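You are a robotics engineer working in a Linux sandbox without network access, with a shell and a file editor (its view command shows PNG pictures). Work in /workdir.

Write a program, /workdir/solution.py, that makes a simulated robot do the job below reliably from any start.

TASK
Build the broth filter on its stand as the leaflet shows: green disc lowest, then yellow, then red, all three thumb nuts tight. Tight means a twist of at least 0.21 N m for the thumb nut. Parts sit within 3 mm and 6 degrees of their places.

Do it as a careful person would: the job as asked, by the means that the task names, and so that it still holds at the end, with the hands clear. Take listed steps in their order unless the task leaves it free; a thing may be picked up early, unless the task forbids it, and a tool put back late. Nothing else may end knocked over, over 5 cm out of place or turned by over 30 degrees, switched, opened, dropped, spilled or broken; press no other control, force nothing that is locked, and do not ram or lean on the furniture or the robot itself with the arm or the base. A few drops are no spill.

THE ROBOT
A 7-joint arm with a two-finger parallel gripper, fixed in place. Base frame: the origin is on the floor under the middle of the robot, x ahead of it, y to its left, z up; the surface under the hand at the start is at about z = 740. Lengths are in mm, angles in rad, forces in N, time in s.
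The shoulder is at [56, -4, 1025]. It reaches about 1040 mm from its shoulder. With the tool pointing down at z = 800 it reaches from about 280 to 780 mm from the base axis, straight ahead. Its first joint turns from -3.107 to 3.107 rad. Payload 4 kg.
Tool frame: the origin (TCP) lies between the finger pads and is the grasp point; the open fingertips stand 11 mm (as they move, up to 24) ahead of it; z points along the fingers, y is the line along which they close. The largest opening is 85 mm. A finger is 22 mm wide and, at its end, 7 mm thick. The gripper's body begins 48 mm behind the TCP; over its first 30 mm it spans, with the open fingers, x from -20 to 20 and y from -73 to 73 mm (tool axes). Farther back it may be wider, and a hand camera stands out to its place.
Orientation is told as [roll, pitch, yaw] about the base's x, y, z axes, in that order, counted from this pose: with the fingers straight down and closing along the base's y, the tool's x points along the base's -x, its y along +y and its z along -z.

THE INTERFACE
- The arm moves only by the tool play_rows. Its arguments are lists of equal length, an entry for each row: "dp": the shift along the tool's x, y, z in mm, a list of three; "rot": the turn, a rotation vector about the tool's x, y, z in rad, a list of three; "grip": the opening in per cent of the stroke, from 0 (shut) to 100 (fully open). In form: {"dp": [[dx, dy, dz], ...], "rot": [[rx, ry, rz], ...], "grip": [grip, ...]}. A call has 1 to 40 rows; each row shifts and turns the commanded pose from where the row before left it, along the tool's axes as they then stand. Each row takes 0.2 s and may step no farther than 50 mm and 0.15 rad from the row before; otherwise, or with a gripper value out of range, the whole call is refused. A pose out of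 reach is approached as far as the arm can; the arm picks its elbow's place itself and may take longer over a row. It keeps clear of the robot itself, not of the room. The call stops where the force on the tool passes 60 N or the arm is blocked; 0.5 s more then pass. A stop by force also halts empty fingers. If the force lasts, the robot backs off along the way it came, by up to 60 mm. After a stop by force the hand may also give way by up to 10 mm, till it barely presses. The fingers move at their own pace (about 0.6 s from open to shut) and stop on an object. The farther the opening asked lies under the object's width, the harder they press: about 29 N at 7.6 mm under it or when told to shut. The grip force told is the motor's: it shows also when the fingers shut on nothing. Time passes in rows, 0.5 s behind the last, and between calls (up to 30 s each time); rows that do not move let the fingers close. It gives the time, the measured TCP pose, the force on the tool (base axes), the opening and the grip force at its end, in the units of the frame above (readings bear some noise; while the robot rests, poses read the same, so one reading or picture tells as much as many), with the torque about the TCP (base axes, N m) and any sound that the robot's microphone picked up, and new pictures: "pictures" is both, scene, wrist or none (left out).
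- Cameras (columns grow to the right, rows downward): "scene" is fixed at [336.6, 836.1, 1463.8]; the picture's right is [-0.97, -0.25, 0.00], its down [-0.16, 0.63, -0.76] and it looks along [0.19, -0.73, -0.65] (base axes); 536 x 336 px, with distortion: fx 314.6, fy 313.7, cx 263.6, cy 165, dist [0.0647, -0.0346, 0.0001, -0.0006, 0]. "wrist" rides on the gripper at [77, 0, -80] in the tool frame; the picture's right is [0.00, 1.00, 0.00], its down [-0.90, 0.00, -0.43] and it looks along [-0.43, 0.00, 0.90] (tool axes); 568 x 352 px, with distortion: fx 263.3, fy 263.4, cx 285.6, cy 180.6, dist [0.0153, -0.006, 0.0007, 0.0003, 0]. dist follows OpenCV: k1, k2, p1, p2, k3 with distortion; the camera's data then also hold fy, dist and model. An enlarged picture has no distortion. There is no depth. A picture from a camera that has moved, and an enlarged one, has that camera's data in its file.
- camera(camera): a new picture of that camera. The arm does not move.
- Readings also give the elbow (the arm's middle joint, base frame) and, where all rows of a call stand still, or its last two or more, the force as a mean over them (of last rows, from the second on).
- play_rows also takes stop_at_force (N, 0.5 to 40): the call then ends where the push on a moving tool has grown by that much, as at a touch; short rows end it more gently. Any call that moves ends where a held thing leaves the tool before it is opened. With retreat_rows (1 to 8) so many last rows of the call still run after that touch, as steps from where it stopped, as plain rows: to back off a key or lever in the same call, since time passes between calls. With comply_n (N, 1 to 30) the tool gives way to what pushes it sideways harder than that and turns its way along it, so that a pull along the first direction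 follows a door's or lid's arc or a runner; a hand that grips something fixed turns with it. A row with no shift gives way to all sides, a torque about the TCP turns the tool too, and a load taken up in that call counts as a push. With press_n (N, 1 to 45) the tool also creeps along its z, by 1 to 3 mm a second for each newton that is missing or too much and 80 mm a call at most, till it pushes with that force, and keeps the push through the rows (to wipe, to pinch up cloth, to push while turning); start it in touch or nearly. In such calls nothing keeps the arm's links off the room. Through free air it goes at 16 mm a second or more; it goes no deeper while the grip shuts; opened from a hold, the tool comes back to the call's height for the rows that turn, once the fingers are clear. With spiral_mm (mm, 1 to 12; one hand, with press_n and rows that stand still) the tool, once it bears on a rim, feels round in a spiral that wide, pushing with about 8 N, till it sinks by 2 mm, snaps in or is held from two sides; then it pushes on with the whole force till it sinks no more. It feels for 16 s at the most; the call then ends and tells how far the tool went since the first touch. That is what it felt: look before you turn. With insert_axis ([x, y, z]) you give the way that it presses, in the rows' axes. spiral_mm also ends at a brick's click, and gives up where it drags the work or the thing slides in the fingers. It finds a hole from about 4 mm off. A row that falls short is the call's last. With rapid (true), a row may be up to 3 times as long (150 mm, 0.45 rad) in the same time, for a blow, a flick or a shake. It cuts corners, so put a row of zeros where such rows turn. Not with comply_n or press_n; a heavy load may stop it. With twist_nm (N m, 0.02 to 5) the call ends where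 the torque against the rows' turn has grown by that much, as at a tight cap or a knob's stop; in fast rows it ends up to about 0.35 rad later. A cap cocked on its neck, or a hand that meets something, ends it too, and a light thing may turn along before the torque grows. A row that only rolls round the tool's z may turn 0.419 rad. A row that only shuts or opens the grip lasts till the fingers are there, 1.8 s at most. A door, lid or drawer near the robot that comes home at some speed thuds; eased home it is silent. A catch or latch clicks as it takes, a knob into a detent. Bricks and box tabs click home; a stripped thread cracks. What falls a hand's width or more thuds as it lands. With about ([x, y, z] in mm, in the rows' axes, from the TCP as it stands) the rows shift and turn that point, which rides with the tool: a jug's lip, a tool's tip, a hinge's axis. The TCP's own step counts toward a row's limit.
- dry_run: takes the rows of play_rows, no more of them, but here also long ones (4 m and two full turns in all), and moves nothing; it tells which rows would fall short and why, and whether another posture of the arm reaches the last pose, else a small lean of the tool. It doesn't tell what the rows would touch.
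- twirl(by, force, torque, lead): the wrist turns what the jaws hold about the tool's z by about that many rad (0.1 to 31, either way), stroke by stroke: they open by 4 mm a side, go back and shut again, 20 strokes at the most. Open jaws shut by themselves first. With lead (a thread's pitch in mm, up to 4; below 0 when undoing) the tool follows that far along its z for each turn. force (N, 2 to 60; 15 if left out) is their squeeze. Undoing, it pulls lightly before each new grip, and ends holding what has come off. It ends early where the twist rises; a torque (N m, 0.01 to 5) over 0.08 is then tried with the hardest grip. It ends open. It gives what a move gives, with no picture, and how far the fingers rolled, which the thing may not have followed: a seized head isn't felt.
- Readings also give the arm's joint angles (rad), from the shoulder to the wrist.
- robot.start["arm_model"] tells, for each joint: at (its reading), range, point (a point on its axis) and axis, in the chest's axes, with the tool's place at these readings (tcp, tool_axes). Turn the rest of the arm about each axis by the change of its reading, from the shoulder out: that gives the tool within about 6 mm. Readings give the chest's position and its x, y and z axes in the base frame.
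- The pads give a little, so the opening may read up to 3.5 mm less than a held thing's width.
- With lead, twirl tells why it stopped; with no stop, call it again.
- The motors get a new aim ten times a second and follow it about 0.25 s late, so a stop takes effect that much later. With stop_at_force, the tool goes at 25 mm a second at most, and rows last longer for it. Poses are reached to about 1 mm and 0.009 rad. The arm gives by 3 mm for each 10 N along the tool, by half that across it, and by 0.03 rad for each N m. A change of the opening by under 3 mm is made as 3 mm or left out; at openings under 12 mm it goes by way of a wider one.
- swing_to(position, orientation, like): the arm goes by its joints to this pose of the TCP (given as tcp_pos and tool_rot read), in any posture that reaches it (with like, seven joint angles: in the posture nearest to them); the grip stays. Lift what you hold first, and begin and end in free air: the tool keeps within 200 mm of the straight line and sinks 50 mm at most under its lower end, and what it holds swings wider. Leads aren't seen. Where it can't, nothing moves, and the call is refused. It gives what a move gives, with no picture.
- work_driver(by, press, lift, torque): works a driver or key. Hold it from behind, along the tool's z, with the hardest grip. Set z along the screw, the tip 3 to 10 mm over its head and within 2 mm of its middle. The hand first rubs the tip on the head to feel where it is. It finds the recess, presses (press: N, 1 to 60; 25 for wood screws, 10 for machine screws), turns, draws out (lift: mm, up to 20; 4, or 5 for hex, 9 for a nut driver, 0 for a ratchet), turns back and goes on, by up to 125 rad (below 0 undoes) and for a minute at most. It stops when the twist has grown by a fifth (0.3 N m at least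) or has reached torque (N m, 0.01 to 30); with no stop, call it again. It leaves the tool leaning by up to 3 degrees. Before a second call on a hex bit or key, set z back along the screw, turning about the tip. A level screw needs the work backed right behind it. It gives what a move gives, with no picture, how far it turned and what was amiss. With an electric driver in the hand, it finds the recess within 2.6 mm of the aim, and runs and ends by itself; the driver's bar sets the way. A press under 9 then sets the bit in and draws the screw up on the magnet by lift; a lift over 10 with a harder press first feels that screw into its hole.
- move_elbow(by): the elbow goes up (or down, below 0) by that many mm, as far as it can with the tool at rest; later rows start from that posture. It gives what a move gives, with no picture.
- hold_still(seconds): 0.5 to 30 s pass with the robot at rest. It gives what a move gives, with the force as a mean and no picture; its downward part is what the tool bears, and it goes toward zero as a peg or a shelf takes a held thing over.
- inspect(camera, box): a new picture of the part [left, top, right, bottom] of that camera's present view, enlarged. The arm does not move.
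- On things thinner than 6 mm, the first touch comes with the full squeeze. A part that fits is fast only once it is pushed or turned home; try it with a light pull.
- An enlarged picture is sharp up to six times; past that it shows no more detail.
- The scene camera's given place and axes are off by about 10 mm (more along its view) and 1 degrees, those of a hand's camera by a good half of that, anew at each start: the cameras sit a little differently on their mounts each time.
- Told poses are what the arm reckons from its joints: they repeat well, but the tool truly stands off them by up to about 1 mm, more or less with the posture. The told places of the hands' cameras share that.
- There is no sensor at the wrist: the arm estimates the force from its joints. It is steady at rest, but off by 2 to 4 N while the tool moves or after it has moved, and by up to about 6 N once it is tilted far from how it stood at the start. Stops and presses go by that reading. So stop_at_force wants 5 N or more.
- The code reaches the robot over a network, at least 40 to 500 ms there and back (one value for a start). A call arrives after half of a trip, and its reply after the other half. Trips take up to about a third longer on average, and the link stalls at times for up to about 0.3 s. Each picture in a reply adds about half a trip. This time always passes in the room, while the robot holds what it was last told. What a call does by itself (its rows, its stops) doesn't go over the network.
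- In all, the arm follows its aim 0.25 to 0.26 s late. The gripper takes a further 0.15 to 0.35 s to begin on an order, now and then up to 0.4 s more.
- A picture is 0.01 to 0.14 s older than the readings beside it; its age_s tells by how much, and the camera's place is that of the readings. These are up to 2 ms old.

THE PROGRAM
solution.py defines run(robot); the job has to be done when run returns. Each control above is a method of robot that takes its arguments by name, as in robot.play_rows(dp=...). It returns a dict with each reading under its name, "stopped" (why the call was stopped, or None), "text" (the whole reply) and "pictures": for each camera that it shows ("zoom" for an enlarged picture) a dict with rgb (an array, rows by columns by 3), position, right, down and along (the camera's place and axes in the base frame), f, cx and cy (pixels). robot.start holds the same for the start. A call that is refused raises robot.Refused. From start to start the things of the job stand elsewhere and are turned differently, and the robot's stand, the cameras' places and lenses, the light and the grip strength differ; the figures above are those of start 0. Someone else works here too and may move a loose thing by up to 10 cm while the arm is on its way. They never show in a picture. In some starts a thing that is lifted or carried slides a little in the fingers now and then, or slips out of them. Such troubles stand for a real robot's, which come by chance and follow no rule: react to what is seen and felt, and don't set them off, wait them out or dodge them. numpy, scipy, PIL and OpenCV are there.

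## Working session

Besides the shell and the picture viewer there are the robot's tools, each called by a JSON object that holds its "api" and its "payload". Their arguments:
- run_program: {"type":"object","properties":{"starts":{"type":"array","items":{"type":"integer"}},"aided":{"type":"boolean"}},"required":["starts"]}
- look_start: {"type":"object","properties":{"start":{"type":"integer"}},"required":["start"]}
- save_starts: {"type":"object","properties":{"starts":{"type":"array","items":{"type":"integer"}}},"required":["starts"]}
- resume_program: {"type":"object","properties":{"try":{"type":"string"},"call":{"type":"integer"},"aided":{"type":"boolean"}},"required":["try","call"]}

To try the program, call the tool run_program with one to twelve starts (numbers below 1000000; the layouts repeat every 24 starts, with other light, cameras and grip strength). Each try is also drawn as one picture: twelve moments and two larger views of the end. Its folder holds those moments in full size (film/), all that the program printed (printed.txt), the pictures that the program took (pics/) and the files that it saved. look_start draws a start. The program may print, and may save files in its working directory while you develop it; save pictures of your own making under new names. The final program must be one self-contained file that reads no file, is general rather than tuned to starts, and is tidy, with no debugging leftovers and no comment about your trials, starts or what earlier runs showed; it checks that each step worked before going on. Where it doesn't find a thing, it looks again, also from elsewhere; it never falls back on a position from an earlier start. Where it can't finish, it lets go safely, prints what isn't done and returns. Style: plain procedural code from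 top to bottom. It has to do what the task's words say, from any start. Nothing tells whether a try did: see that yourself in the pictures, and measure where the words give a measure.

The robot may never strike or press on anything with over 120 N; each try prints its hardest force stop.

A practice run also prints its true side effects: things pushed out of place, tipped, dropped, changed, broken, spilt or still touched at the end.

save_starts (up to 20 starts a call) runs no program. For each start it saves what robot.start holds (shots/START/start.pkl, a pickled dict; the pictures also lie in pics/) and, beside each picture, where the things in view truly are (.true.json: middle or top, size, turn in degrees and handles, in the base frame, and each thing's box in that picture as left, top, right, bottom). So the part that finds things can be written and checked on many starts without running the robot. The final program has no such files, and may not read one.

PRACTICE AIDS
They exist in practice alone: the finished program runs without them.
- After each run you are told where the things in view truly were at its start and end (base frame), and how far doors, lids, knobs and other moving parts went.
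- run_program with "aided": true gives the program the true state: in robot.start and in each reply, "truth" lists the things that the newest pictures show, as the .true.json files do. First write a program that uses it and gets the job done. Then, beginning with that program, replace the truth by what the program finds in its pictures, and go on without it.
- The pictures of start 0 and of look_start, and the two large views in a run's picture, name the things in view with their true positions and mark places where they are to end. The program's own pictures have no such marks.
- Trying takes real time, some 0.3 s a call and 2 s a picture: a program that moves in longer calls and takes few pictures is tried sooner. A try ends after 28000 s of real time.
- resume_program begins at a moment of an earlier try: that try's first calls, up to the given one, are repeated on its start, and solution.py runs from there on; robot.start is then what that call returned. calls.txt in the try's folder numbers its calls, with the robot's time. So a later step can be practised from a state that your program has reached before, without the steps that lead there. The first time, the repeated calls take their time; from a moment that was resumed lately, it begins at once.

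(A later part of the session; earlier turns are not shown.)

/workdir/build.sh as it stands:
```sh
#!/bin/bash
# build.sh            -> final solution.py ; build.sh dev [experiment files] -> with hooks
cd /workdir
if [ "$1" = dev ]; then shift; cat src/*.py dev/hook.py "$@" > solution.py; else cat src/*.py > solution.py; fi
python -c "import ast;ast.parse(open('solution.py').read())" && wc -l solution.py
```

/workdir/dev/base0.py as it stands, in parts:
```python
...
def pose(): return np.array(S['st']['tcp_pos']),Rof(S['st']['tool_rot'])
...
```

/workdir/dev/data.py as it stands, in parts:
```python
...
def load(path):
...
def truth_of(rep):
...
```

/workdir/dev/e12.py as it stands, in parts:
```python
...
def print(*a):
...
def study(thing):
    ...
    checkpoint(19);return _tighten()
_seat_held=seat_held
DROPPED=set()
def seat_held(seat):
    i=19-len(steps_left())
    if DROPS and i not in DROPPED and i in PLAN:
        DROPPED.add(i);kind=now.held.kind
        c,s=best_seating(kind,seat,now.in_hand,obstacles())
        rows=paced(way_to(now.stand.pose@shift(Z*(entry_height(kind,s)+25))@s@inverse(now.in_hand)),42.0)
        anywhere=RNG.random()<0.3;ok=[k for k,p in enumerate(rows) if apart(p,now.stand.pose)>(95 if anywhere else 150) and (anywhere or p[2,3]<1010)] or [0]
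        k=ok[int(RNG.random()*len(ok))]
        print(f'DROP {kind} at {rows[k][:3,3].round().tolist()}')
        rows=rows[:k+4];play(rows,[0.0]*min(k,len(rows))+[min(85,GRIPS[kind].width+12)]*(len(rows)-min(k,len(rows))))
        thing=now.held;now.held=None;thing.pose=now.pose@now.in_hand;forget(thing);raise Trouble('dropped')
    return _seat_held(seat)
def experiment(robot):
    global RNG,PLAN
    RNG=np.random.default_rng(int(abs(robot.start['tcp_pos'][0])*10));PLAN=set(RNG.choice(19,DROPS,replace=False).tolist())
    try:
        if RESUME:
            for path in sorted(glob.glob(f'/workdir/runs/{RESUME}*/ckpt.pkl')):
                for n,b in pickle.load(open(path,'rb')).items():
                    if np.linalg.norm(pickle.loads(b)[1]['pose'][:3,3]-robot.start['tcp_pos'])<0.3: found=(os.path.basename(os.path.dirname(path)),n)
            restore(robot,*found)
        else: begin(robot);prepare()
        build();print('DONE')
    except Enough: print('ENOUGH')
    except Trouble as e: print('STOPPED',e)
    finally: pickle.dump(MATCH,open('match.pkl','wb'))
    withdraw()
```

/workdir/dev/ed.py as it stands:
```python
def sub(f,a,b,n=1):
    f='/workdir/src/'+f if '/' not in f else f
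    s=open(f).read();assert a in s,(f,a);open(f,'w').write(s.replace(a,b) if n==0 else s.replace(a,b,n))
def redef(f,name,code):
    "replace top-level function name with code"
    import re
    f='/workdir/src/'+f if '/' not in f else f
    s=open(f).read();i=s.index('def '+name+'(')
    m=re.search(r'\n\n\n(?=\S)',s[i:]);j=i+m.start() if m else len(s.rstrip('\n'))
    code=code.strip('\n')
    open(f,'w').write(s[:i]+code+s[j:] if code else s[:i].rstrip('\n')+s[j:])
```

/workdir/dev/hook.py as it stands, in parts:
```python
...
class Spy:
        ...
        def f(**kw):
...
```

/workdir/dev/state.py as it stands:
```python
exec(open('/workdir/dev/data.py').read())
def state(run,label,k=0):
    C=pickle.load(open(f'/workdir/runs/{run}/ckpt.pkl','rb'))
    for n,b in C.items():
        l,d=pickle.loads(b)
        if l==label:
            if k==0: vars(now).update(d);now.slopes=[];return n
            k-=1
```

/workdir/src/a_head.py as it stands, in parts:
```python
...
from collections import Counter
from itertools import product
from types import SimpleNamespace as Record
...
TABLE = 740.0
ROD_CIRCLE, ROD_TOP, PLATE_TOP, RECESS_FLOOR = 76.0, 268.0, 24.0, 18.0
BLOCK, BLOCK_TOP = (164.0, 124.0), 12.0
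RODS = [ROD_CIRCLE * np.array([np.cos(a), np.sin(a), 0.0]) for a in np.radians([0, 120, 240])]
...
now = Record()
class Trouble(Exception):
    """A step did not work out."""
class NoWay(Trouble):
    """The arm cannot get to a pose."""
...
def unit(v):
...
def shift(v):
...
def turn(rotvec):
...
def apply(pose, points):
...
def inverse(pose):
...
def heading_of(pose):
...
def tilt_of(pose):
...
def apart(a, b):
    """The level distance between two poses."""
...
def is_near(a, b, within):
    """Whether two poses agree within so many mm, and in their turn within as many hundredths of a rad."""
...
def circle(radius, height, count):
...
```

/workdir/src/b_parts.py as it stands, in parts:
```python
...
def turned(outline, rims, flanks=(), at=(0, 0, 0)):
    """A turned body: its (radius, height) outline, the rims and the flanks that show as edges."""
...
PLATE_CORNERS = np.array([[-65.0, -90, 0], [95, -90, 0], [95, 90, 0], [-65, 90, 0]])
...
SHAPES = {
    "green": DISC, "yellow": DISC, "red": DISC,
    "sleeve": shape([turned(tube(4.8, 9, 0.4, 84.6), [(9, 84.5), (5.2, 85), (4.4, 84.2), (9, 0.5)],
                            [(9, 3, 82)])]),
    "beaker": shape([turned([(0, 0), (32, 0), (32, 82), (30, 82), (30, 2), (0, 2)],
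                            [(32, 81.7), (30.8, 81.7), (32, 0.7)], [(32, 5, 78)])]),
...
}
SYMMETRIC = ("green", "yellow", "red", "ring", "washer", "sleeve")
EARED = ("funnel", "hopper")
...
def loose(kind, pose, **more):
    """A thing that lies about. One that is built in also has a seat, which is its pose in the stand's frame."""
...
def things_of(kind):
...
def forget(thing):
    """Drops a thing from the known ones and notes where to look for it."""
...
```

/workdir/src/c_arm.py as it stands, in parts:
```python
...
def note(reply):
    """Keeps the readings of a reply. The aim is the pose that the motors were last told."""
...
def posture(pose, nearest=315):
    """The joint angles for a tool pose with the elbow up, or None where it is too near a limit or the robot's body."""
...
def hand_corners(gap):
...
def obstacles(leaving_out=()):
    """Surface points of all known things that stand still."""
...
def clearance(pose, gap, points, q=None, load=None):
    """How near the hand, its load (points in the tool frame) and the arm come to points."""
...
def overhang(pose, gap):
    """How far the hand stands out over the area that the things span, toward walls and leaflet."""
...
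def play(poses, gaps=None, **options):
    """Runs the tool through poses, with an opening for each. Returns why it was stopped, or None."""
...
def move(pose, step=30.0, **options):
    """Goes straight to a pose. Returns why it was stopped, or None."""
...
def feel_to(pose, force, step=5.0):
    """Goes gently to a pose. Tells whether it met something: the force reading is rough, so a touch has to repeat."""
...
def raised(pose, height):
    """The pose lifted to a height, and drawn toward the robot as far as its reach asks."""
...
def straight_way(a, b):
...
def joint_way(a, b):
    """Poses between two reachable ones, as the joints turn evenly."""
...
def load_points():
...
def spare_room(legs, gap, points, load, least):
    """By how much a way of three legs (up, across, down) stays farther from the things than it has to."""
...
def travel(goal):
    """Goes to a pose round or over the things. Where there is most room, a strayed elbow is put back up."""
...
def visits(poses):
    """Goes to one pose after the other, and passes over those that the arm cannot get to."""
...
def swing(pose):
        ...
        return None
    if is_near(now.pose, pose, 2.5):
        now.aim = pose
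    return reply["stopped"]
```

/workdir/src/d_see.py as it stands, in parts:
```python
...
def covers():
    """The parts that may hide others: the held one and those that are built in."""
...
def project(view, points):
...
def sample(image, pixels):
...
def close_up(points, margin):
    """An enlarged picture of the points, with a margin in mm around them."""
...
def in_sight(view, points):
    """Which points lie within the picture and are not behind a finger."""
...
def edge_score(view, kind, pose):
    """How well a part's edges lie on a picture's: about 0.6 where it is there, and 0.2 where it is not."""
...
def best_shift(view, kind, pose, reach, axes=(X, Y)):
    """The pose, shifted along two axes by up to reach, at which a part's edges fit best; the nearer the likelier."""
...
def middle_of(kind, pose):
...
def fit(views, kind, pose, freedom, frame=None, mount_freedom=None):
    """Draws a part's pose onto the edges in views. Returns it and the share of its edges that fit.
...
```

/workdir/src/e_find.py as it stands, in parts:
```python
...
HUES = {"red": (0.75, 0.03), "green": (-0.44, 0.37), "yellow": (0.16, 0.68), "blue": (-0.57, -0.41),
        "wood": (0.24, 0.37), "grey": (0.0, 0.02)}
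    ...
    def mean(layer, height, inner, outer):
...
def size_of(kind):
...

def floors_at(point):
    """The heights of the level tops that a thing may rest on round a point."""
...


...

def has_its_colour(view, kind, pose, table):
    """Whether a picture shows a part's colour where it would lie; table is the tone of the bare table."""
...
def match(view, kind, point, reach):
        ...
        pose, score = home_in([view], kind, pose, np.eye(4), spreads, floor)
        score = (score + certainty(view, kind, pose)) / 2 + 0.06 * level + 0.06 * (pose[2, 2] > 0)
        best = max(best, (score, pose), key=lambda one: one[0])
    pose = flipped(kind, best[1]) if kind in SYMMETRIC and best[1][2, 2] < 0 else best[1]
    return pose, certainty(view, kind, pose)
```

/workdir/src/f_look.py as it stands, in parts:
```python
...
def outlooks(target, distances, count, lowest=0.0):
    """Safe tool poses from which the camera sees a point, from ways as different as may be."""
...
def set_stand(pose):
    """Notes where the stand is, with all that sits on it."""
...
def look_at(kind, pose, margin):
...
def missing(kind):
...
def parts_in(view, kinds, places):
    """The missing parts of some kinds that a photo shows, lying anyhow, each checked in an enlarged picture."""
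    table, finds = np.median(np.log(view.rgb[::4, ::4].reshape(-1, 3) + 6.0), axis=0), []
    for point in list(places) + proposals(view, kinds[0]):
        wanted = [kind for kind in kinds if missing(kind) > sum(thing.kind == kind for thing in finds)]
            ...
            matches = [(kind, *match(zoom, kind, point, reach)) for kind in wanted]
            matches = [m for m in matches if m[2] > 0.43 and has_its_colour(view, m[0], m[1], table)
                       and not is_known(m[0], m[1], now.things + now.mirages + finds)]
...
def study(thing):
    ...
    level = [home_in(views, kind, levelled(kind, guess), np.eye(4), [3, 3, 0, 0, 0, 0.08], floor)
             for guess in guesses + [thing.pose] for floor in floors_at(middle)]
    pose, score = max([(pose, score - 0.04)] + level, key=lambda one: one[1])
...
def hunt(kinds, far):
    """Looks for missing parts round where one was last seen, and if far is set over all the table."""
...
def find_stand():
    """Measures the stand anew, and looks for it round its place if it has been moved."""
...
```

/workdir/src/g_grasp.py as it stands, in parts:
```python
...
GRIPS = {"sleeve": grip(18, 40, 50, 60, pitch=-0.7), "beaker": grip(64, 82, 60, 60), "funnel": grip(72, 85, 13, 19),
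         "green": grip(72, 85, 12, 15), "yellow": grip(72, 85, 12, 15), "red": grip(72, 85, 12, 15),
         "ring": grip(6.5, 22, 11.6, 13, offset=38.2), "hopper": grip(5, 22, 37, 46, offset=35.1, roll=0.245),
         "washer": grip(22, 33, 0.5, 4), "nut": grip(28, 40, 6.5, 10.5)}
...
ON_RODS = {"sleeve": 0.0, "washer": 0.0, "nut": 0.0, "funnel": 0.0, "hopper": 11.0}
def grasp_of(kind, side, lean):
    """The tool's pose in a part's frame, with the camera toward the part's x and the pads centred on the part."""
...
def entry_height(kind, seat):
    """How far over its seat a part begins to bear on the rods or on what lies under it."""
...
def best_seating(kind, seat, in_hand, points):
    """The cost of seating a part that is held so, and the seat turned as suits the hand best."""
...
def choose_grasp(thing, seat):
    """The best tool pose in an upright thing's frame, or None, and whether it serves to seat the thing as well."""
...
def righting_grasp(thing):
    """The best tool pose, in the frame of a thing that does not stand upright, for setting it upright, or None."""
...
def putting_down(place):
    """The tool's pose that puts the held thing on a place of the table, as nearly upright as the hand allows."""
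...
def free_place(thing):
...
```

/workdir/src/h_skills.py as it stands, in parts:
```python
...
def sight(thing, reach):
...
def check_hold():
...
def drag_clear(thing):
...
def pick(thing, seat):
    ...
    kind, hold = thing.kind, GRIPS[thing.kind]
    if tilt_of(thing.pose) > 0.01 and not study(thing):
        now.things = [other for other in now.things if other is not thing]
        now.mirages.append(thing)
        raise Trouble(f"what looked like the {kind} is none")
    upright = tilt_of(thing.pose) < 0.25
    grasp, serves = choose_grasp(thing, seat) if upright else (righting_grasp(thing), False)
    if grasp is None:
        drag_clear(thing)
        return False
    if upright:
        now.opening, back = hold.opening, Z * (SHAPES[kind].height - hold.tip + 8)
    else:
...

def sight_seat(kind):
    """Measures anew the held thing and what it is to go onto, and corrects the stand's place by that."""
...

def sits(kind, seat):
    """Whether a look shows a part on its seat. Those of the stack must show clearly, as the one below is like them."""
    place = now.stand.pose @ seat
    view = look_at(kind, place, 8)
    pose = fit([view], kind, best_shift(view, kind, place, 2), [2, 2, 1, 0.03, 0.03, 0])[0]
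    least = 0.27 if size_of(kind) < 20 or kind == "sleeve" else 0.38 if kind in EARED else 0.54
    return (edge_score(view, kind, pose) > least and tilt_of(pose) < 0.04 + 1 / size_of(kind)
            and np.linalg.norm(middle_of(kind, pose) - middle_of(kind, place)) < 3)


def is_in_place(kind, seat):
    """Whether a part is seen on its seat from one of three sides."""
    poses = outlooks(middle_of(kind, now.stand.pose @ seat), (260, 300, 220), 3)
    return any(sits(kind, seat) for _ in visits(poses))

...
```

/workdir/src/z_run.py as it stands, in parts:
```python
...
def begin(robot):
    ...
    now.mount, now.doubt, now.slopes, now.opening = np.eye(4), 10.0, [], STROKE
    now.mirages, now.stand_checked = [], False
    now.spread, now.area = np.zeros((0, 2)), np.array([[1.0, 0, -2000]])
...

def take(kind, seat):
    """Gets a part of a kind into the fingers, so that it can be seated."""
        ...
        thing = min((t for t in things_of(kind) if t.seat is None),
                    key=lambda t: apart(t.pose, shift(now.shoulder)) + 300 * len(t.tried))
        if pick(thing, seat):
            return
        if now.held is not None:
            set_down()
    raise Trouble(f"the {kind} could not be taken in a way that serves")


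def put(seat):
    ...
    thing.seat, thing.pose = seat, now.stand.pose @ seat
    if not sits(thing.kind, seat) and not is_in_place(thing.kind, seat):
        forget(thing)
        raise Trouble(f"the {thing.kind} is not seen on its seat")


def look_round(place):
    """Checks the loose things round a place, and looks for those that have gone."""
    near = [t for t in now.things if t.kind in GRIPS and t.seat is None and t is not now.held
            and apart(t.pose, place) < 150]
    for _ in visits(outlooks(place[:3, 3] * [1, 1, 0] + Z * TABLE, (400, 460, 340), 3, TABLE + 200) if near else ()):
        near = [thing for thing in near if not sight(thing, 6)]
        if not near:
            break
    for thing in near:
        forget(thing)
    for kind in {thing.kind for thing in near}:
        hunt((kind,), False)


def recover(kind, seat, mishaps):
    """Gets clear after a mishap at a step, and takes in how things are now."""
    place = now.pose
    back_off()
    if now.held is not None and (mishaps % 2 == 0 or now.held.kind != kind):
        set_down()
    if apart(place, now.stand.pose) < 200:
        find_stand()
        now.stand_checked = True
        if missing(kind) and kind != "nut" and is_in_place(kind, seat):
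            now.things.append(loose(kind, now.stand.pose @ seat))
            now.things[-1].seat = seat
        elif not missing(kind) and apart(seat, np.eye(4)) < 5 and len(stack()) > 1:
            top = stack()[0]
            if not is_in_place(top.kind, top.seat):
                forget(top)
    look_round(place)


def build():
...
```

View /tmp/m.png

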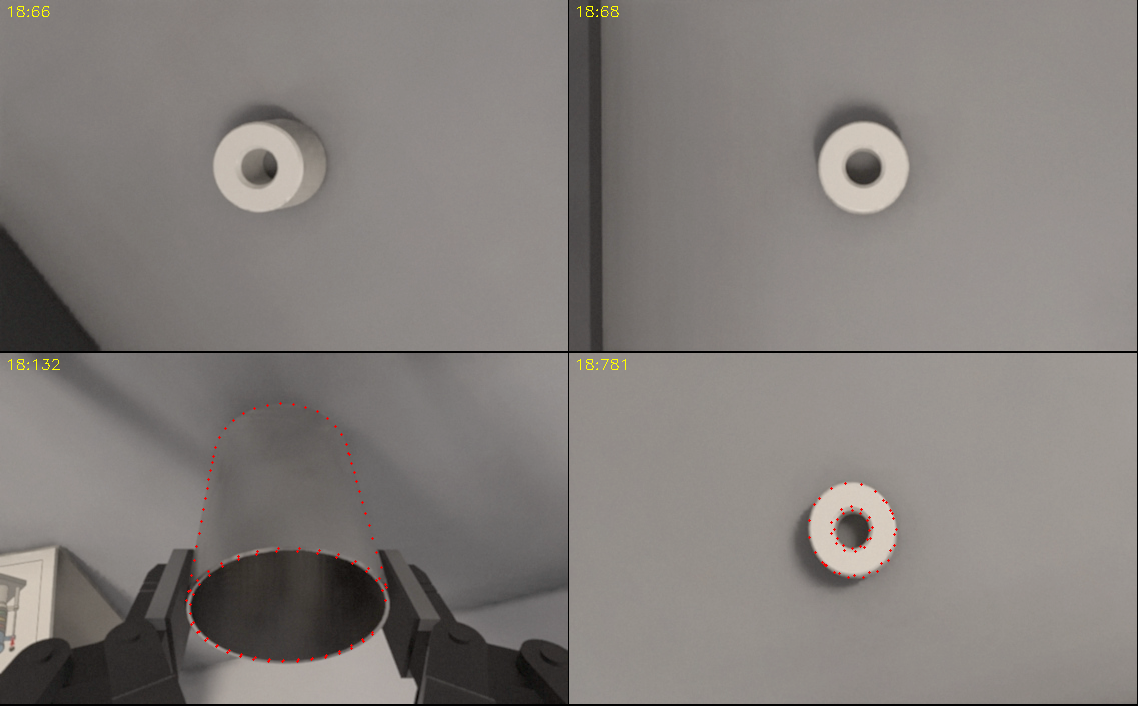

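```bash
cd /workdir && python - <<'EOF'
exec(open('/workdir/dev/state.py').read())
n=state('039_start18',13)
w=[t for t in things_of('washer') if t.pose[1,3]>400][0];print(w.pose.round(3))
pts=obstacles([w])
for spin in range(0,360,30):
    g=turn(Z*np.radians(spin))@grasp_of('washer',1,0);p=w.pose@g;q=posture(p,265)
    print(spin,q is not None and round(clearance(p,33,pts,q),1),round(clearance(p,33,pts),1),apply(p,hand_corners(33))[:,2].min().round(2))
n=state('039_start18',3)
LOG,FITS=load('/workdir/runs/039_start18')
note([l for l in LOG if l[0]==131][0][3]);b=things_of('beaker')[0];now.held=b;now.opening=0
now.in_hand=inverse(now.pose)@[f for f in FITS if f[0]==132][0][3]
kind,seat=steps()[3];c,s=best_seating(kind,seat,now.in_hand,obstacles());goal=now.stand.pose@shift(Z*31)@s@inverse(now.in_hand)
print(c,goal.round(2),posture(goal),posture(now.pose))
pts=obstacles();L=load_points()
for h in range(0,320,20):
    p=shift(Z*h)@goal;q=posture(p);print(h,q is not None,round(clearance(p,now.gap,pts,q,L),1),round(clearance(p,now.gap,pts,q),1),round(overhang(p,now.gap)))
EOF
```

```text
[[ 1.00000e+00  9.00000e-03  0.00000e+00  4.51092e+02]
 [-9.00000e-03  1.00000e+00  0.00000e+00  4.12672e+02]
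 [ 0.00000e+00  0.00000e+00  1.00000e+00  7.39600e+02]
 [ 0.00000e+00  0.00000e+00  0.00000e+00  1.00000e+00]]
0 23.3 23.3 740.93
30 14.9 14.9 740.93
60 17.0 17.0 740.93
90 0.0 0.0 740.93
120 0.0 0.0 740.93
150 0.0 0.0 740.93
180 21.2 21.2 740.93
210 False 14.9 740.93
240 False 17.0 740.93
270 25.0 25.0 740.93
300 25.9 25.9 740.93
330 24.4 24.4 740.93
inf [[ 3.7000e-01  9.2000e-01 -1.1000e-01  3.2695e+02]
 [ 8.9000e-01 -3.9000e-01 -2.5000e-01  5.0845e+02]
 [-2.7000e-01 -1.0000e-02 -9.6000e-01  8.6915e+02]
 [ 0.0000e+00  0.0000e+00  0.0000e+00  1.0000e+00]] [1.09637089 1.00704329 0.         0.83034573 0.01634466 1.58128618
 0.07683056] [1.14993095 1.15357068 0.         0.55208685 0.21260147 1.24849855
 2.29353992]
0 True 1.2 1.2 0
20 True 1.2 1.2 0
40 True 1.3 1.3 0
60 True 1.4 1.4 0
80 True 1.5 1.5 0
100 True 2.4 2.4 0
120 True 9.7 9.7 0
140 False 14.0 15.6 0
160 False 14.3 25.5 0
180 False 14.5 37.2 0
200 False 14.9 52.7 0
220 False 16.2 60 0
240 False 30.9 60 0
260 False 39.2 60 0
280 False 53.8 60 0
300 False 60 60 0
```

```bash
cd /workdir && python - <<'EOF'
exec(open('/workdir/dev/state.py').read())
LOG,FITS=load('/workdir/runs/039_start18')
print({tuple(t['centre']) for l in LOG[:70] for t in truth_of(l[3]) if t['name'] in('thick washer','thumb nut')})
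n=state('039_start18',3)
B=things_of('block')[0];print(B.pose[:3,3],np.degrees(heading_of(B.pose)),apply(inverse(B.pose),[563,45,743]))
note([l for l in LOG if l[0]==131][0][3]);b=things_of('beaker')[0]
kind,seat=steps()[3]
g,ok=choose_grasp(b,seat);print(ok,g.round(2),best_seating(kind,seat,inverse(g),obstacles([b]))[0])
now.held=b;now.opening=0
for f in [f for f in FITS if f[0]==132]:
    now.in_hand=inverse(now.pose)@f[3]
    c,s=best_seating(kind,seat,now.in_hand,obstacles());print(round(f[4],2),f[3][:3,3].round(1),np.degrees(tilt_of(f[3])).round(1),c)
    if c<np.inf:
        goal=now.stand.pose@shift(Z*31)@s@inverse(now.in_hand);keep=now.in_hand
now.in_hand=keep;pts=obstacles();L=load_points();print(goal.round(2))
for h in range(0,320,20):
    p=shift(Z*h)@goal;q=posture(p);r=raised(goal,goal[2,3]+h);print(h,q is not None,round(clearance(p,now.gap,pts,q,L),1),round(clearance(p,now.gap,pts,q),1),r is not None and round(apart(r,goal)))
EOF
python dev/pics.py 2 1.0 039_start18:54 :56 :58 :60 >/dev/null
```

```text
{(565.0, 45.0, 756.0), (678.0, 5.0, 744.0)}
[606.71238747  85.58789627 740.        ] 45.10517464997392 [-59.60514628   2.31876659   3.        ]
False [[-0.9  -0.34  0.26 -1.83]
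 [-0.33  0.94  0.09 -0.67]
 [-0.28  0.   -0.96 79.99]
 [ 0.    0.    0.    1.  ]] inf
0.29 [426.7 664.5 775.3] 0.0 inf
0.38 [427.2 664.8 775.1] 0.0 inf
0.38 [427.3 664.9 775.1] 0.0 inf
0.36 [428.1 665.4 774.6] 0.0 inf
0.37 [428.1 665.5 774.5] 0.0 inf
0.4 [427.  664.9 775.1] 0.3 inf
0.38 [427.1 664.9 774.9] 0.5 inf
0.37 [427.2 664.7 774.9] 0.6 inf
0.38 [427.1 664.8 774.9] 0.6 inf
0.37 [427.  664.8 774.9] 0.7 inf
0.37 [427.1 664.8 774.9] 0.6 infTraceback (most recent call last):
  File "<stdin>", line 15, in <module>
NameError: name 'keep' is not defined. Did you mean: 'sweep'?
```

```bash
cd /workdir && python - <<'EOF'
exec(open('/workdir/dev/state.py').read())
LOG,FITS=load('/workdir/runs/039_start18')
n=state('039_start18',3)
note([l for l in LOG if l[0]==131][0][3]);b=things_of('beaker')[0];now.held=b;now.opening=0
now.in_hand=inverse(now.pose)@[f for f in FITS if f[0]==132][-1][3]
place=free_place(b);goal=shift(Z*40)@putting_down(place);print(place[:3,3],goal.round(2),posture(goal),posture(now.pose))
pts=obstacles();L=load_points();start=now.aim
print([ (t.kind,t.pose[:2,3].round().tolist()) for t in now.things if t.seat is None])
for height in np.arange(930,1250,40):
  out=[]
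  for pulls in ((0, 0), (0, 90), (90, 0), (90, 90)):
    a,c=(raised(shift(unit((now.shoulder - p[:3, 3]) * [1, 1, 0]) * pull) @ p, height) for p, pull in zip((start, goal), pulls))
    if a is None or c is None: out.append(None);continue
    legs=[straight_way(start,a),joint_way(a,c),straight_way(c,goal)]
    out.append([round(min(clearance(p,now.gap,pts,posture(p),L) for p in leg)) for leg in legs]+[round(apart(a,start))])
  print(height,out)
EOF
```

```text
[405. 310. 740.] [[ 7.8000e-01  5.7000e-01 -2.3000e-01  4.0716e+02]
 [ 5.5000e-01 -8.2000e-01 -1.6000e-01  3.1249e+02]
 [-2.8000e-01 -0.0000e+00 -9.6000e-01  8.6060e+02]
 [ 0.0000e+00  0.0000e+00  0.0000e+00  1.0000e+00]] [ 0.71359091  0.76375503  0.          1.38358823 -0.03084911  1.28147629
 -0.08872087] [1.14993095 1.15357068 0.         0.55208685 0.21260147 1.24849855
 2.29353992]
[('red', [311.0, 272.0]), ('green', [83.0, 639.0]), ('yellow', [105.0, 434.0]), ('hopper', [550.0, 280.0]), ('funnel', [409.0, 153.0]), ('block', [607.0, 86.0]), ('stand', [326.0, 507.0]), ('ring', [140.0, 546.0]), ('ring', [224.0, 361.0]), ('ring', [3.0, 494.0]), ('ring', [308.0, 708.0]), ('beaker', [428.0, 667.0]), ('washer', [562.0, 45.0]), ('washer', [677.0, 6.0]), ('nut', [485.0, 47.0]), ('nut', [687.0, 173.0]), ('nut', [573.0, -74.0]), ('washer', [450.0, 413.0]), ('peg', [598.0, 16.0]), ('peg', [637.0, 55.0]), ('peg', [675.0, 94.0])]
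930 [[14, 0, 23, 0], [14, 0, 23, 0], [0, -17, 23, 90], [0, -10, 23, 90]]
970 [[12, 0, 23, 20], [12, 0, 23, 20], [0, 0, 23, 90], [0, 0, 23, 90]]
1010 [[6, 0, 23, 40], [6, 0, 23, 40], [0, 0, 23, 90], [0, 0, 23, 90]]
1050 [[0, 0, 23, 70], [0, 0, 23, 70], [0, 0, 23, 90], [0, 0, 23, 90]]
1090 [[3, 0, 23, 70], [3, 0, 23, 70], [0, 0, 23, 90], [0, 0, 23, 90]]
1130 [[0, 24, 23, 100], [0, 29, 23, 100], [0, 23, 23, 110], [0, 29, 23, 110]]
1170 [[0, 60, 23, 140], [0, 60, 23, 140], [0, 60, 23, 130], [0, 60, 23, 130]]
1210 [None, None, None, None]
```

```bash
cd /workdir && cat > dev/t_edge.py <<'EOF'
exec(open('/workdir/dev/state.py').read())
for path in sorted(glob.glob('/workdir/runs/039*')):
    run=path.split('/')[-1];LOG,_=load(path);state(run,0);H=ConvexHull(now.spread).equations;out=[];prev=None
    for n,name,kw,rep,p in LOG:
        if name=='play_rows' and prev is not None and max(kw['grip'])==0 and prev[1]>2 and len(kw['dp'])>7 and 'twist_nm' not in kw and 'stop_at_force' not in kw:
            P=prev[0]
            for dp,r in zip(kw['dp'],kw['rot']):
                P=P@shift(dp)@turn(r);out.append(((H[:,:2]@P[:2,3]+H[:,2]).max(),P[2,3],n))
        if 'tcp_pos' in rep: note(rep);prev=(now.pose,now.gap)
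    o=np.array(out);print(run,len(o),[round(float((o[:,0]>m).mean()),3) for m in(-60,-30,0,30)],o[o[:,0].argmax()].round(),'z>1000',round(float((o[:,1]>1000).mean()),2))
EOF
python dev/t_edge.py; grep -h "not in the fingers" runs/03[569]*/printed.txt | wc -l;  grep -h "DROP" runs/03[569]*/printed.txt | wc -l; ls -d runs/03[569]* | wc -l
```

```text
039_start10 465 [0.054, 0.0, 0.0, 0.0] [ -35. 1069.  306.] z>1000 0.79
039_start12 544 [0.108, 0.031, 0.0, 0.0] [ -9. 977. 379.] z>1000 0.75
039_start13 424 [0.205, 0.073, 0.005, 0.0] [   7. 1050.  485.] z>1000 0.73
039_start16 592 [0.147, 0.059, 0.02, 0.005] [  46. 1050.  443.] z>1000 0.74
039_start18 353 [0.085, 0.028, 0.006, 0.0] [  13. 1047.  575.] z>1000 0.58
039_start19 448 [0.094, 0.011, 0.002, 0.0] [  11. 1049.  180.] z>1000 0.74
039_start2 691 [0.078, 0.026, 0.0, 0.0] [-14. 821. 333.] z>1000 0.74
039_start20 470 [0.047, 0.021, 0.009, 0.0] [  29. 1022.  179.] z>1000 0.76
039_start8 576 [0.148, 0.054, 0.01, 0.002] [  31. 1050.  371.] z>1000 0.76
039_start9 248 [0.117, 0.036, 0.0, 0.0] [  -7. 1106.   77.] z>1000 0.73
42
24
28
```

```bash
cd /workdir && cat > /tmp/p.py <<'EOF'
exec(open('/workdir/dev/ed.py').read())
# A: a slip during a swing
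sub('c_arm.py','''    if is_near(now.pose, pose, 2.5):
        now.aim = pose
    return reply["stopped"]''','''    if now.held is not None:
        check_hold()
    if is_near(now.pose, pose, 2.5):
        now.aim = pose
    return reply["stopped"]''')
# B: detours
redef('c_arm.py','way_to','''
def way_between(start, goal):
    """The lowest way from one pose to another that keeps clear of the things, or None."""
    points, load, gap = obstacles(), load_points(), max(now.gap, now.opening)
    best = (-25, None)
    lowest = max(min(start[2, 3], goal[2, 3]), TABLE + 190 if apart(start, goal) > 70 else 0)
    for height in np.arange(lowest, max(start[2, 3], goal[2, 3], 1170) + 40, 40):
        for pulls in ((0, 0), (0, 90), (90, 0), (90, 90)):
            a, b = (raised(shift(unit((now.shoulder - p[:3, 3]) * [1, 1, 0]) * pull) @ p, height)
                    for p, pull in zip((start, goal), pulls))
            if a is None or b is None:
                continue
            legs = [straight_way(start, a), joint_way(a, b), straight_way(b, goal)]
            spare = spare_room(legs, gap, points, load, best[0])
            if spare > best[0]:
                best = (spare, legs[0] + legs[1] + legs[2])
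            if spare >= 0:
                return best[1]
    return best[1]


def way_to(goal):
    """A way to a pose, if need be by a detour to one side of its start or end."""
    way = way_between(now.aim, goal)
    for angle, end in product((0.2, -0.2, 0.4, -0.4), (now.aim, goal)):
        via = raised(shift(now.shoulder) @ turn(Z * angle) @ shift(-now.shoulder) @ end, TABLE + 200)
        if (way is None and via is not None and overhang(via, now.gap) < 60
                and clearance(via, max(now.gap, now.opening), obstacles(), posture(via), load_points()) > 28):
            there = way_between(now.aim, via)
            on = there and way_between(via, goal)
            way = on and there + on
    if way is None:
        raise NoWay("there is no clear way for the arm")
    return way
''')
# C: floors
redef('e_find.py','floors_at','''
def floors_at(point, within=24):
    """The heights of the level tops that a thing may rest on, with its middle within so many mm of a point."""
    if point[2] > TABLE + 70:
        return [point[2]]
    floors = [TABLE]
    for thing in things_of("block") + things_of("stand"):
        local = apply(inverse(thing.pose), point)[:2]
        if thing.kind == "block":
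            top, outside = BLOCK_TOP, (np.abs(local) - np.array(BLOCK) / 2).max()
        else:
            top, outside = PLATE_TOP, (np.abs(local - PLATE_CORNERS.mean(0)[:2]) - [80, 90]).max()
        floors = floors * int(outside > -within) + [TABLE + top] * int(outside < within / 2)
    return floors


def rests_on(floor, kind, pose):
    """Whether a part at a pose has its middle over the level top at a height, and not within a higher one."""
    return floor > TABLE + 70 or floor in floors_at(middle_of(kind, pose) * [1, 1, 0], 7)
''')
sub('e_find.py','''0.06 * level + 0.06 * (pose[2, 2] > 0)
''','''0.06 * level + 0.06 * (pose[2, 2] > 0)
        score -= 0.25 * (not rests_on(floor, kind, pose))
''')
sub('f_look.py','for guess in guesses + [thing.pose] for floor in floors_at(middle)]','for guess in guesses + [thing.pose] for floor in floors_at(middle_of(kind, pose), 7)]')
# colour helper with the table's tone kept
redef('e_find.py','has_its_colour','''
def has_its_colour(view, kind, pose):
    """Whether a picture shows a part's colour where it would lie."""
    radius, low, high = {"washer": (8, 4, 8), "nut": (10, 7, 14), "ring": (39, 4, 14), "hopper": (35, 10, 40),
                         "funnel": (33, 5, 20), "beaker": (25, 20, 70), "sleeve": (6, 10, 75)}.get(kind, (34, 6, 20))
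    points = apply(pose, np.vstack([circle(radius, height, 24) for height in (low, high)]))
    points = points[in_sight(view, points)]
    if len(points) < 12:
        return False
    tone = np.median(sample(np.log(view.rgb.astype(np.float32) + 6), project(view, points)), axis=0) - now.table_tone
    hue = tone[:2] - tone[1:]
    nearest = min(HUES, key=lambda name: np.linalg.norm(hue - HUES[name]))
    if kind in ("green", "yellow", "red", "hopper"):
        return nearest == {"hopper": "blue"}.get(kind, kind)
    low, high = {"washer": (-0.45, 9), "funnel": (-0.25, 9), "nut": (-9, 0.15), "ring": (-9, -0.3)}.get(kind, (-9, 9))
    return nearest in ("grey", "wood") and low < tone.mean() < high
''')
sub('f_look.py','''    table, finds = np.median(np.log(view.rgb[::4, ::4].reshape(-1, 3) + 6.0), axis=0), []
''','''    now.table_tone, finds = np.median(np.log(view.rgb[::4, ::4].reshape(-1, 3) + 6.0), axis=0), []
''')
sub('f_look.py','has_its_colour(view, m[0], m[1], table)','has_its_colour(view, m[0], m[1])')
# D: pick
sub('h_skills.py','''    if tilt_of(thing.pose) > 0.01 and not study(thing):
        now.things = [other for other in now.things if other is not thing]
        now.mirages.append(thing)
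        raise Trouble(f"what looked like the {kind} is none")
    upright = tilt_of(thing.pose) < 0.25
    grasp, serves = choose_grasp(thing, seat) if upright else (righting_grasp(thing), False)
    if grasp is None:
        drag_clear(thing)
        return False
    if upright:
''','''    grasp, serves = choose_grasp(thing, seat) if tilt_of(thing.pose) < 0.01 else (None, False)
    if grasp is None:
        if not study(thing):
            now.things = [other for other in now.things if other is not thing]
            now.mirages.append(thing)
            raise Trouble(f"what looked like the {kind} is none")
        grasp, serves = choose_grasp(thing, seat) if tilt_of(thing.pose) < 0.25 else (righting_grasp(thing), False)
    if grasp is None:
        thing.tried.append(np.eye(4))
        drag_clear(thing)
        return False
    if tilt_of(thing.pose) < 0.25:
''')
# E, F
redef('h_skills.py','sight_seat','''
def locate(view, kind, pose):
    """Where a view shows a standing part near a pose, or None."""
    for reach in (5, 14):
        found = fit([view], kind, best_shift(view, kind, pose, reach), [2, 2, 0, 0, 0, 0.01 * (kind in EARED)])[0]
        if edge_score(view, kind, found) > (0.33 if kind == "rods" else 0.4):
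            return found
    return None


def sight_seat(kind):
    """Measures anew the held thing and the stand. Returns by how much the top of the stack is off the stand's axis."""
    if kind in ON_RODS:
        mark, local, shown = "rods", np.eye(4), np.vstack([np.array(RODS) + Z * h for h in (ROD_TOP, ROD_TOP - 25)])
    elif kind == "beaker":
        mark, local, shown = "stand", np.eye(4), circle(60, PLATE_TOP, 12)
    else:
        mark, local = stack()[0].kind, stack()[0].seat
        shown = apply(local, circle(52, SHAPES[mark].height, 12))
    held = apply(now.pose @ now.in_hand, SHAPES[kind].cloud)
    view = close_up(np.vstack([apply(now.stand.pose, shown), held]), 9)
    if not measure_hold(view) or tilt_of(now.pose @ now.in_hand) > 0.25:
        back_off()
        set_down()
        raise Trouble(f"the {kind} had shifted in the fingers")
    view.covers = covers()
    top = base = locate(view, mark, now.stand.pose @ local)
    if kind in STACKED:
        funnel = things_of("funnel")[0]
        seen = locate(look_at("funnel", funnel.pose, 6), "funnel", funnel.pose)
        base = top if seen is None else seen @ inverse(funnel.seat) @ local
    if base is not None:
        set_stand(base @ inverse(local))
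    elif not now.stand_checked:
        raise Trouble("the stand is not as it was")
    return np.zeros(3) if top is None else top[:3, 3] - base[:3, 3]
''')
redef('h_skills.py','seat_held','''
def seat_held(seat):
    """Brings the held thing over its seat and lowers it till it rests there. Returns the seat as it is turned."""
    kind, entry, aside = now.held.kind, entry_height(now.held.kind, seat), np.zeros(3)
    cost, seat = best_seating(kind, seat, now.in_hand, obstacles())
    if cost == np.inf:
        raise Trouble(f"the {kind} cannot be seated as it is held")

    def over(height):
        return shift(aside + Z * height) @ now.stand.pose @ seat @ inverse(now.in_hand)

    def height():
        return now.pose[2, 3] - over(0)[2, 3]

    travel(over(entry + 25))
    for _ in range(3):
        aside = sight_seat(kind)
        if is_near(now.aim, over(entry + 25), 3):
            break
        move(over(entry + 25))
    move(over(entry + 12))
    move(over(entry + 4))
    feel_to(over(entry - (7.5 if kind == "nut" else 9)), 12 if kind == "nut" else 8, 3.0)
    if height() > entry - 2.8:
        play([now.aim] * 2, press_n=8, spiral_mm=5, insert_axis=(-now.pose[2, :3]).tolist())
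        now.aim = now.pose
        if height() < entry - 2.8:
            found = (over(0)[:3, 3] - now.pose[:3, 3]) * [1, 1, 0]
            now.in_hand = inverse(now.pose) @ shift(found) @ now.pose @ now.in_hand
    if height() < entry - 2.8 and kind != "nut" and height() > 0.5:
        feel_to(over(-3), 13, 5.0)
    if height() > {"nut": entry - 2.8, "washer": 7}.get(kind, 3):
        raise Trouble(f"the {kind} did not go down to its seat")
    if kind in STACKED:
        # The stack has play: draw it onto the axis, and ease off so that the opening fingers do not drag it.
        move(shift(-aside) @ over(height() + 1.2), 2.0)
    return seat
''')
redef('h_skills.py','sits','''
def sits(kind, seat):
    """The pose in which a look shows a part on its seat, or None. Those of the stack must show clearly."""
    place, reach = now.stand.pose @ seat, 7 if kind in STACKED else 2
    view = look_at(kind, place, 6 + reach)
    pose = fit([view], kind, best_shift(view, kind, place, reach), [2, 2, 1, 0.03, 0.03, 0])[0]
    least = 0.54 if kind in STACKED else 0.38 if kind in EARED + ("beaker",) else 0.27
    error = middle_of(kind, pose) - middle_of(kind, place)
    if (edge_score(view, kind, pose) > least and tilt_of(pose) < 0.04 + 1 / size_of(kind)
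            and np.linalg.norm(error[:2]) < reach + 1 and abs(error[2]) < 2.5
            and (kind != "washer" or has_its_colour(view, kind, pose))):
        return pose
    return None
''')
redef('h_skills.py','is_in_place','''
def check_seated(thing, from_here=False):
    """Tells whether a part is seen on its seat, from one of several sides, and forgets it if not.

    A part of the stack that is off the stand's axis is noted as loose, so that it is set in once more.
    """
    poses = outlooks(middle_of(thing.kind, thing.pose), (260, 300, 220), 3)
    for _ in chain([now.pose] * from_here, visits(poses)):
        pose = sits(thing.kind, thing.seat)
        if pose is not None:
            if thing.kind in STACKED and apart(pose, thing.pose) > 2.2 and now.reseatings < 4:
                now.reseatings += 1
                thing.seat, thing.pose = None, shift(pose[:3, 3] - thing.pose[:3, 3]) @ thing.pose
            return True
    forget(thing)
    return False
''')
sub('a_head.py','from itertools import product','from itertools import chain, product')
sub('b_parts.py','''SYMMETRIC = ("green", "yellow", "red", "ring", "washer", "sleeve")''','''STACKED = ("green", "yellow", "red", "ring")
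SYMMETRIC = STACKED + ("washer", "sleeve")''')
sub('z_run.py','now.mirages, now.stand_checked = [], False','now.mirages, now.stand_checked, now.reseatings = [], False, 0')
sub('z_run.py','''    if not sits(thing.kind, seat) and not is_in_place(thing.kind, seat):
        forget(thing)
''','''    if not check_seated(thing, True):
''')
sub('z_run.py','''key=lambda t: apart(t.pose, shift(now.shoulder)) + 300 * len(t.tried))''','''key=lambda t: (t.pose[2, 3] < TABLE + 60, apart(t.pose, shift(now.shoulder)) + 300 * len(t.tried)))''')
redef('z_run.py','look_round','''
def look_round(place):
    """Checks the loose things round a place, and looks for all that have gone where they were last seen."""
    near = [t for t in now.things if t.kind in GRIPS and t.seat is None and t is not now.held
            and apart(t.pose, place) < 150 and t.pose[2, 3] < TABLE + 60]
    for _ in visits(outlooks(place[:3, 3] * [1, 1, 0] + Z * TABLE, (400, 460, 340), 3, TABLE + 200) if near else ()):
        near = [thing for thing in near if not sight(thing, 6)]
        if not near:
            break
    for thing in near:
        forget(thing)
    for kind in GRIPS:
        if missing(kind):
            hunt((kind,), False)
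''')
sub('z_run.py','''        if missing(kind) and kind != "nut" and is_in_place(kind, seat):
            now.things.append(loose(kind, now.stand.pose @ seat))
            now.things[-1].seat = seat
        elif not missing(kind) and apart(seat, np.eye(4)) < 5 and len(stack()) > 1:
            top = stack()[0]
            if not is_in_place(top.kind, top.seat):
                forget(top)
''','''        if missing(kind) and kind != "nut":
            thing, lost_at = loose(kind, now.stand.pose @ seat), now.last_seen.get(kind, place[:3, 3])
            thing.seat = seat
            now.things.append(thing)
            check_seated(thing)
            now.last_seen[kind] = lost_at
        elif kind in STACKED + ("hopper",) and not any(missing(other) for other in STACKED):
            check_seated(stack()[0])
''')
EOF
python /tmp/p.py && ./build.sh && grep -n "is_in_place" src/*.py dev/e12.py; sed -n '/^def covers/,/^def view_of/p;/^def close_up/,/^def /p' src/d_see.py
```

```text
2182 solution.py
def covers():
    """The parts that may hide others: the held one and those that are built in."""
    return [(t.kind, now.pose @ now.in_hand if t is now.held else t.pose) for t in now.things
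            if t is now.held or t.seat is not None]


def view_of(picture):
def close_up(points, margin):
    """An enlarged picture of the points, with a margin in mm around them."""
    rows, columns = now.lens.rgb.shape[:2]
    local = apply(inverse(now.pose @ CAMERA @ now.mount), points)
    local = local[local[:, 2] > 30]
    if len(local) == 0:
        return photo()
    pixels = local[:, :2] / local[:, 2:] * now.lens.focal + now.lens.centre
    low, high = pixels.min(0), pixels.max(0)
    half = np.maximum((high - low) / 2 + margin * now.lens.focal / local[:, 2].min(), [45, 28])
    box = np.r_[np.maximum((low + high) / 2 - half, 0), np.minimum((low + high) / 2 + half, [columns, rows])]
    if min(box[2:] - box[:2]) < 20:
        return photo()
    return view_of(now.robot.inspect(camera="wrist", box=[int(b) for b in box])["pictures"]["zoom"])


def in_sight(view, points):
```

```bash
cd /workdir && cat > /tmp/p.py <<'EOF'
exec(open('/workdir/dev/ed.py').read())
redef('e_find.py','has_its_colour','''
def colour_at(view, points):
    """The name of the colour that a picture shows at some points, or None, and how much lighter than the table it is."""
    points = points[in_sight(view, points)]
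    if len(points) < 12:
        return None, 0.0
    tone = np.median(sample(np.log(view.rgb.astype(np.float32) + 6), project(view, points)), axis=0) - now.table_tone
    return min(HUES, key=lambda name: np.linalg.norm(tone[:2] - tone[1:] - HUES[name])), tone.mean()


def has_its_colour(view, kind, pose):
    """Whether a picture shows a part's colour where it would lie."""
    radius, low, high = {"washer": (8, 2, 6), "nut": (10, 7, 14), "ring": (39, 4, 14), "hopper": (35, 10, 40),
                         "funnel": (33, 5, 20), "beaker": (25, 20, 70), "sleeve": (6, 10, 75)}.get(kind, (34, 6, 20))
    colour, light = colour_at(view, apply(pose, np.vstack([circle(radius, height, 24) for height in (low, high)])))
    if kind in ("green", "yellow", "red", "hopper"):
        return colour == {"hopper": "blue"}.get(kind, kind)
    low, high = {"washer": (-0.25, 9), "funnel": (-0.25, 9), "nut": (-9, 0.15), "ring": (-9, -0.3)}.get(kind, (-9, 9))
    return colour in ("grey", "wood") and low < light < high
''')
sub('h_skills.py','''(kind != "washer" or has_its_colour(view, kind, pose))''','''(kind != "washer" or colour_at(view, apply(pose, circle(8.5, 8, 24)))[0] == "grey")''')
sub('h_skills.py','''least = 0.54 if kind in STACKED else 0.38 if kind in EARED + ("beaker",) else 0.27''','''least = {"sleeve": 0.27, "washer": 0.27, "funnel": 0.38, "hopper": 0.38, "beaker": 0.45}.get(kind, 0.54)''')
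redef('z_run.py','recover','''
def recover(kind, seat, mishaps):
    """Gets clear after a mishap at a step, and takes in how things are now."""
    place = now.pose
    back_off()
    if now.held is not None and (mishaps % 2 == 0 or now.held.kind != kind):
        set_down()
    if apart(place, now.stand.pose) < 200:
        lost_there = missing(kind) and kind in now.last_seen and apart(shift(now.last_seen[kind]), now.stand.pose @ seat) < 30
        find_stand()
        now.stand_checked = True
        if lost_there and kind != "nut":
            now.things.append(loose(kind, now.stand.pose @ seat))
            now.things[-1].seat = seat
            check_seated(now.things[-1])
        elif kind in STACKED + ("hopper",) and not missing(kind) and not any(map(lies_high, now.things)):
            check_seated(stack()[0])
    look_round(place)
''')
sub('z_run.py','''def take(kind, seat):''','''def lies_high(thing):
    """Whether a thing lies loose on what is built so far."""
    return thing.seat is None and thing is not now.held and thing.pose[2, 3] > TABLE + 70


def take(kind, seat):''')
sub('z_run.py','(t.pose[2, 3] < TABLE + 60, apart','(not lies_high(t), apart')
sub('z_run.py','and t.pose[2, 3] < TABLE + 60]','and not lies_high(t)]')
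EOF
python /tmp/p.py && ./build.sh && python dev/seatstat.py '03[69]*' | grep sits
```

```text
2189 solution.py
sits beaker 17 med e0.74 q0.53 0:145=0.71/0.45 18:564=0.73/0.35 17:182=0.73/0.45 16:155=0.73/0.48
sits funnel 18 med e0.53 q0.51 19:188=0.51/0.50 6:214=0.51/0.51 16:174=0.52/0.46 12:146=0.52/0.48
sits green 17 med e0.69 q0.55 18:617=0.64/0.46 3:212=0.67/0.56 5:217=0.67/0.57 13:198=0.67/0.58
sits hopper 20 med e0.53 q0.45 9:320=0.12/0.15 2:299=0.13/0.19 13:303=0.13/0.20 13:383=0.51/0.46
sits nut 36 med e0.39 q0.32 9:429=0.35/0.24 9:648=0.35/0.30 9:978=0.35/0.31 10:1309=0.35/0.34
sits red 15 med e0.75 q0.53 5:281=0.70/0.57 12:258=0.72/0.49 16:306=0.73/0.47 18:722=0.73/0.50
sits ring 92 med e0.71 q0.64 10:1698=0.30/0.18 19:346=0.36/0.25 14:531=0.36/0.26 10:456=0.36/0.27
sits sleeve 61 med e0.44 q0.56 15:293=0.38/0.24 2:104=0.38/0.52 9:126=0.39/0.57 15:366=0.40/0.24
sits stand 1 med e0.47 q0.42 18:767=0.47/0.42
sits washer 45 med e0.55 q0.67 2:358=0.33/0.58 8:379=0.44/0.62 5:394=0.44/0.63 16:417=0.44/0.64
sits yellow 18 med e0.75 q0.55 18:678=0.71/0.42 19:254=0.73/0.50 10:365=0.74/0.45 0:226=0.74/0.47
```

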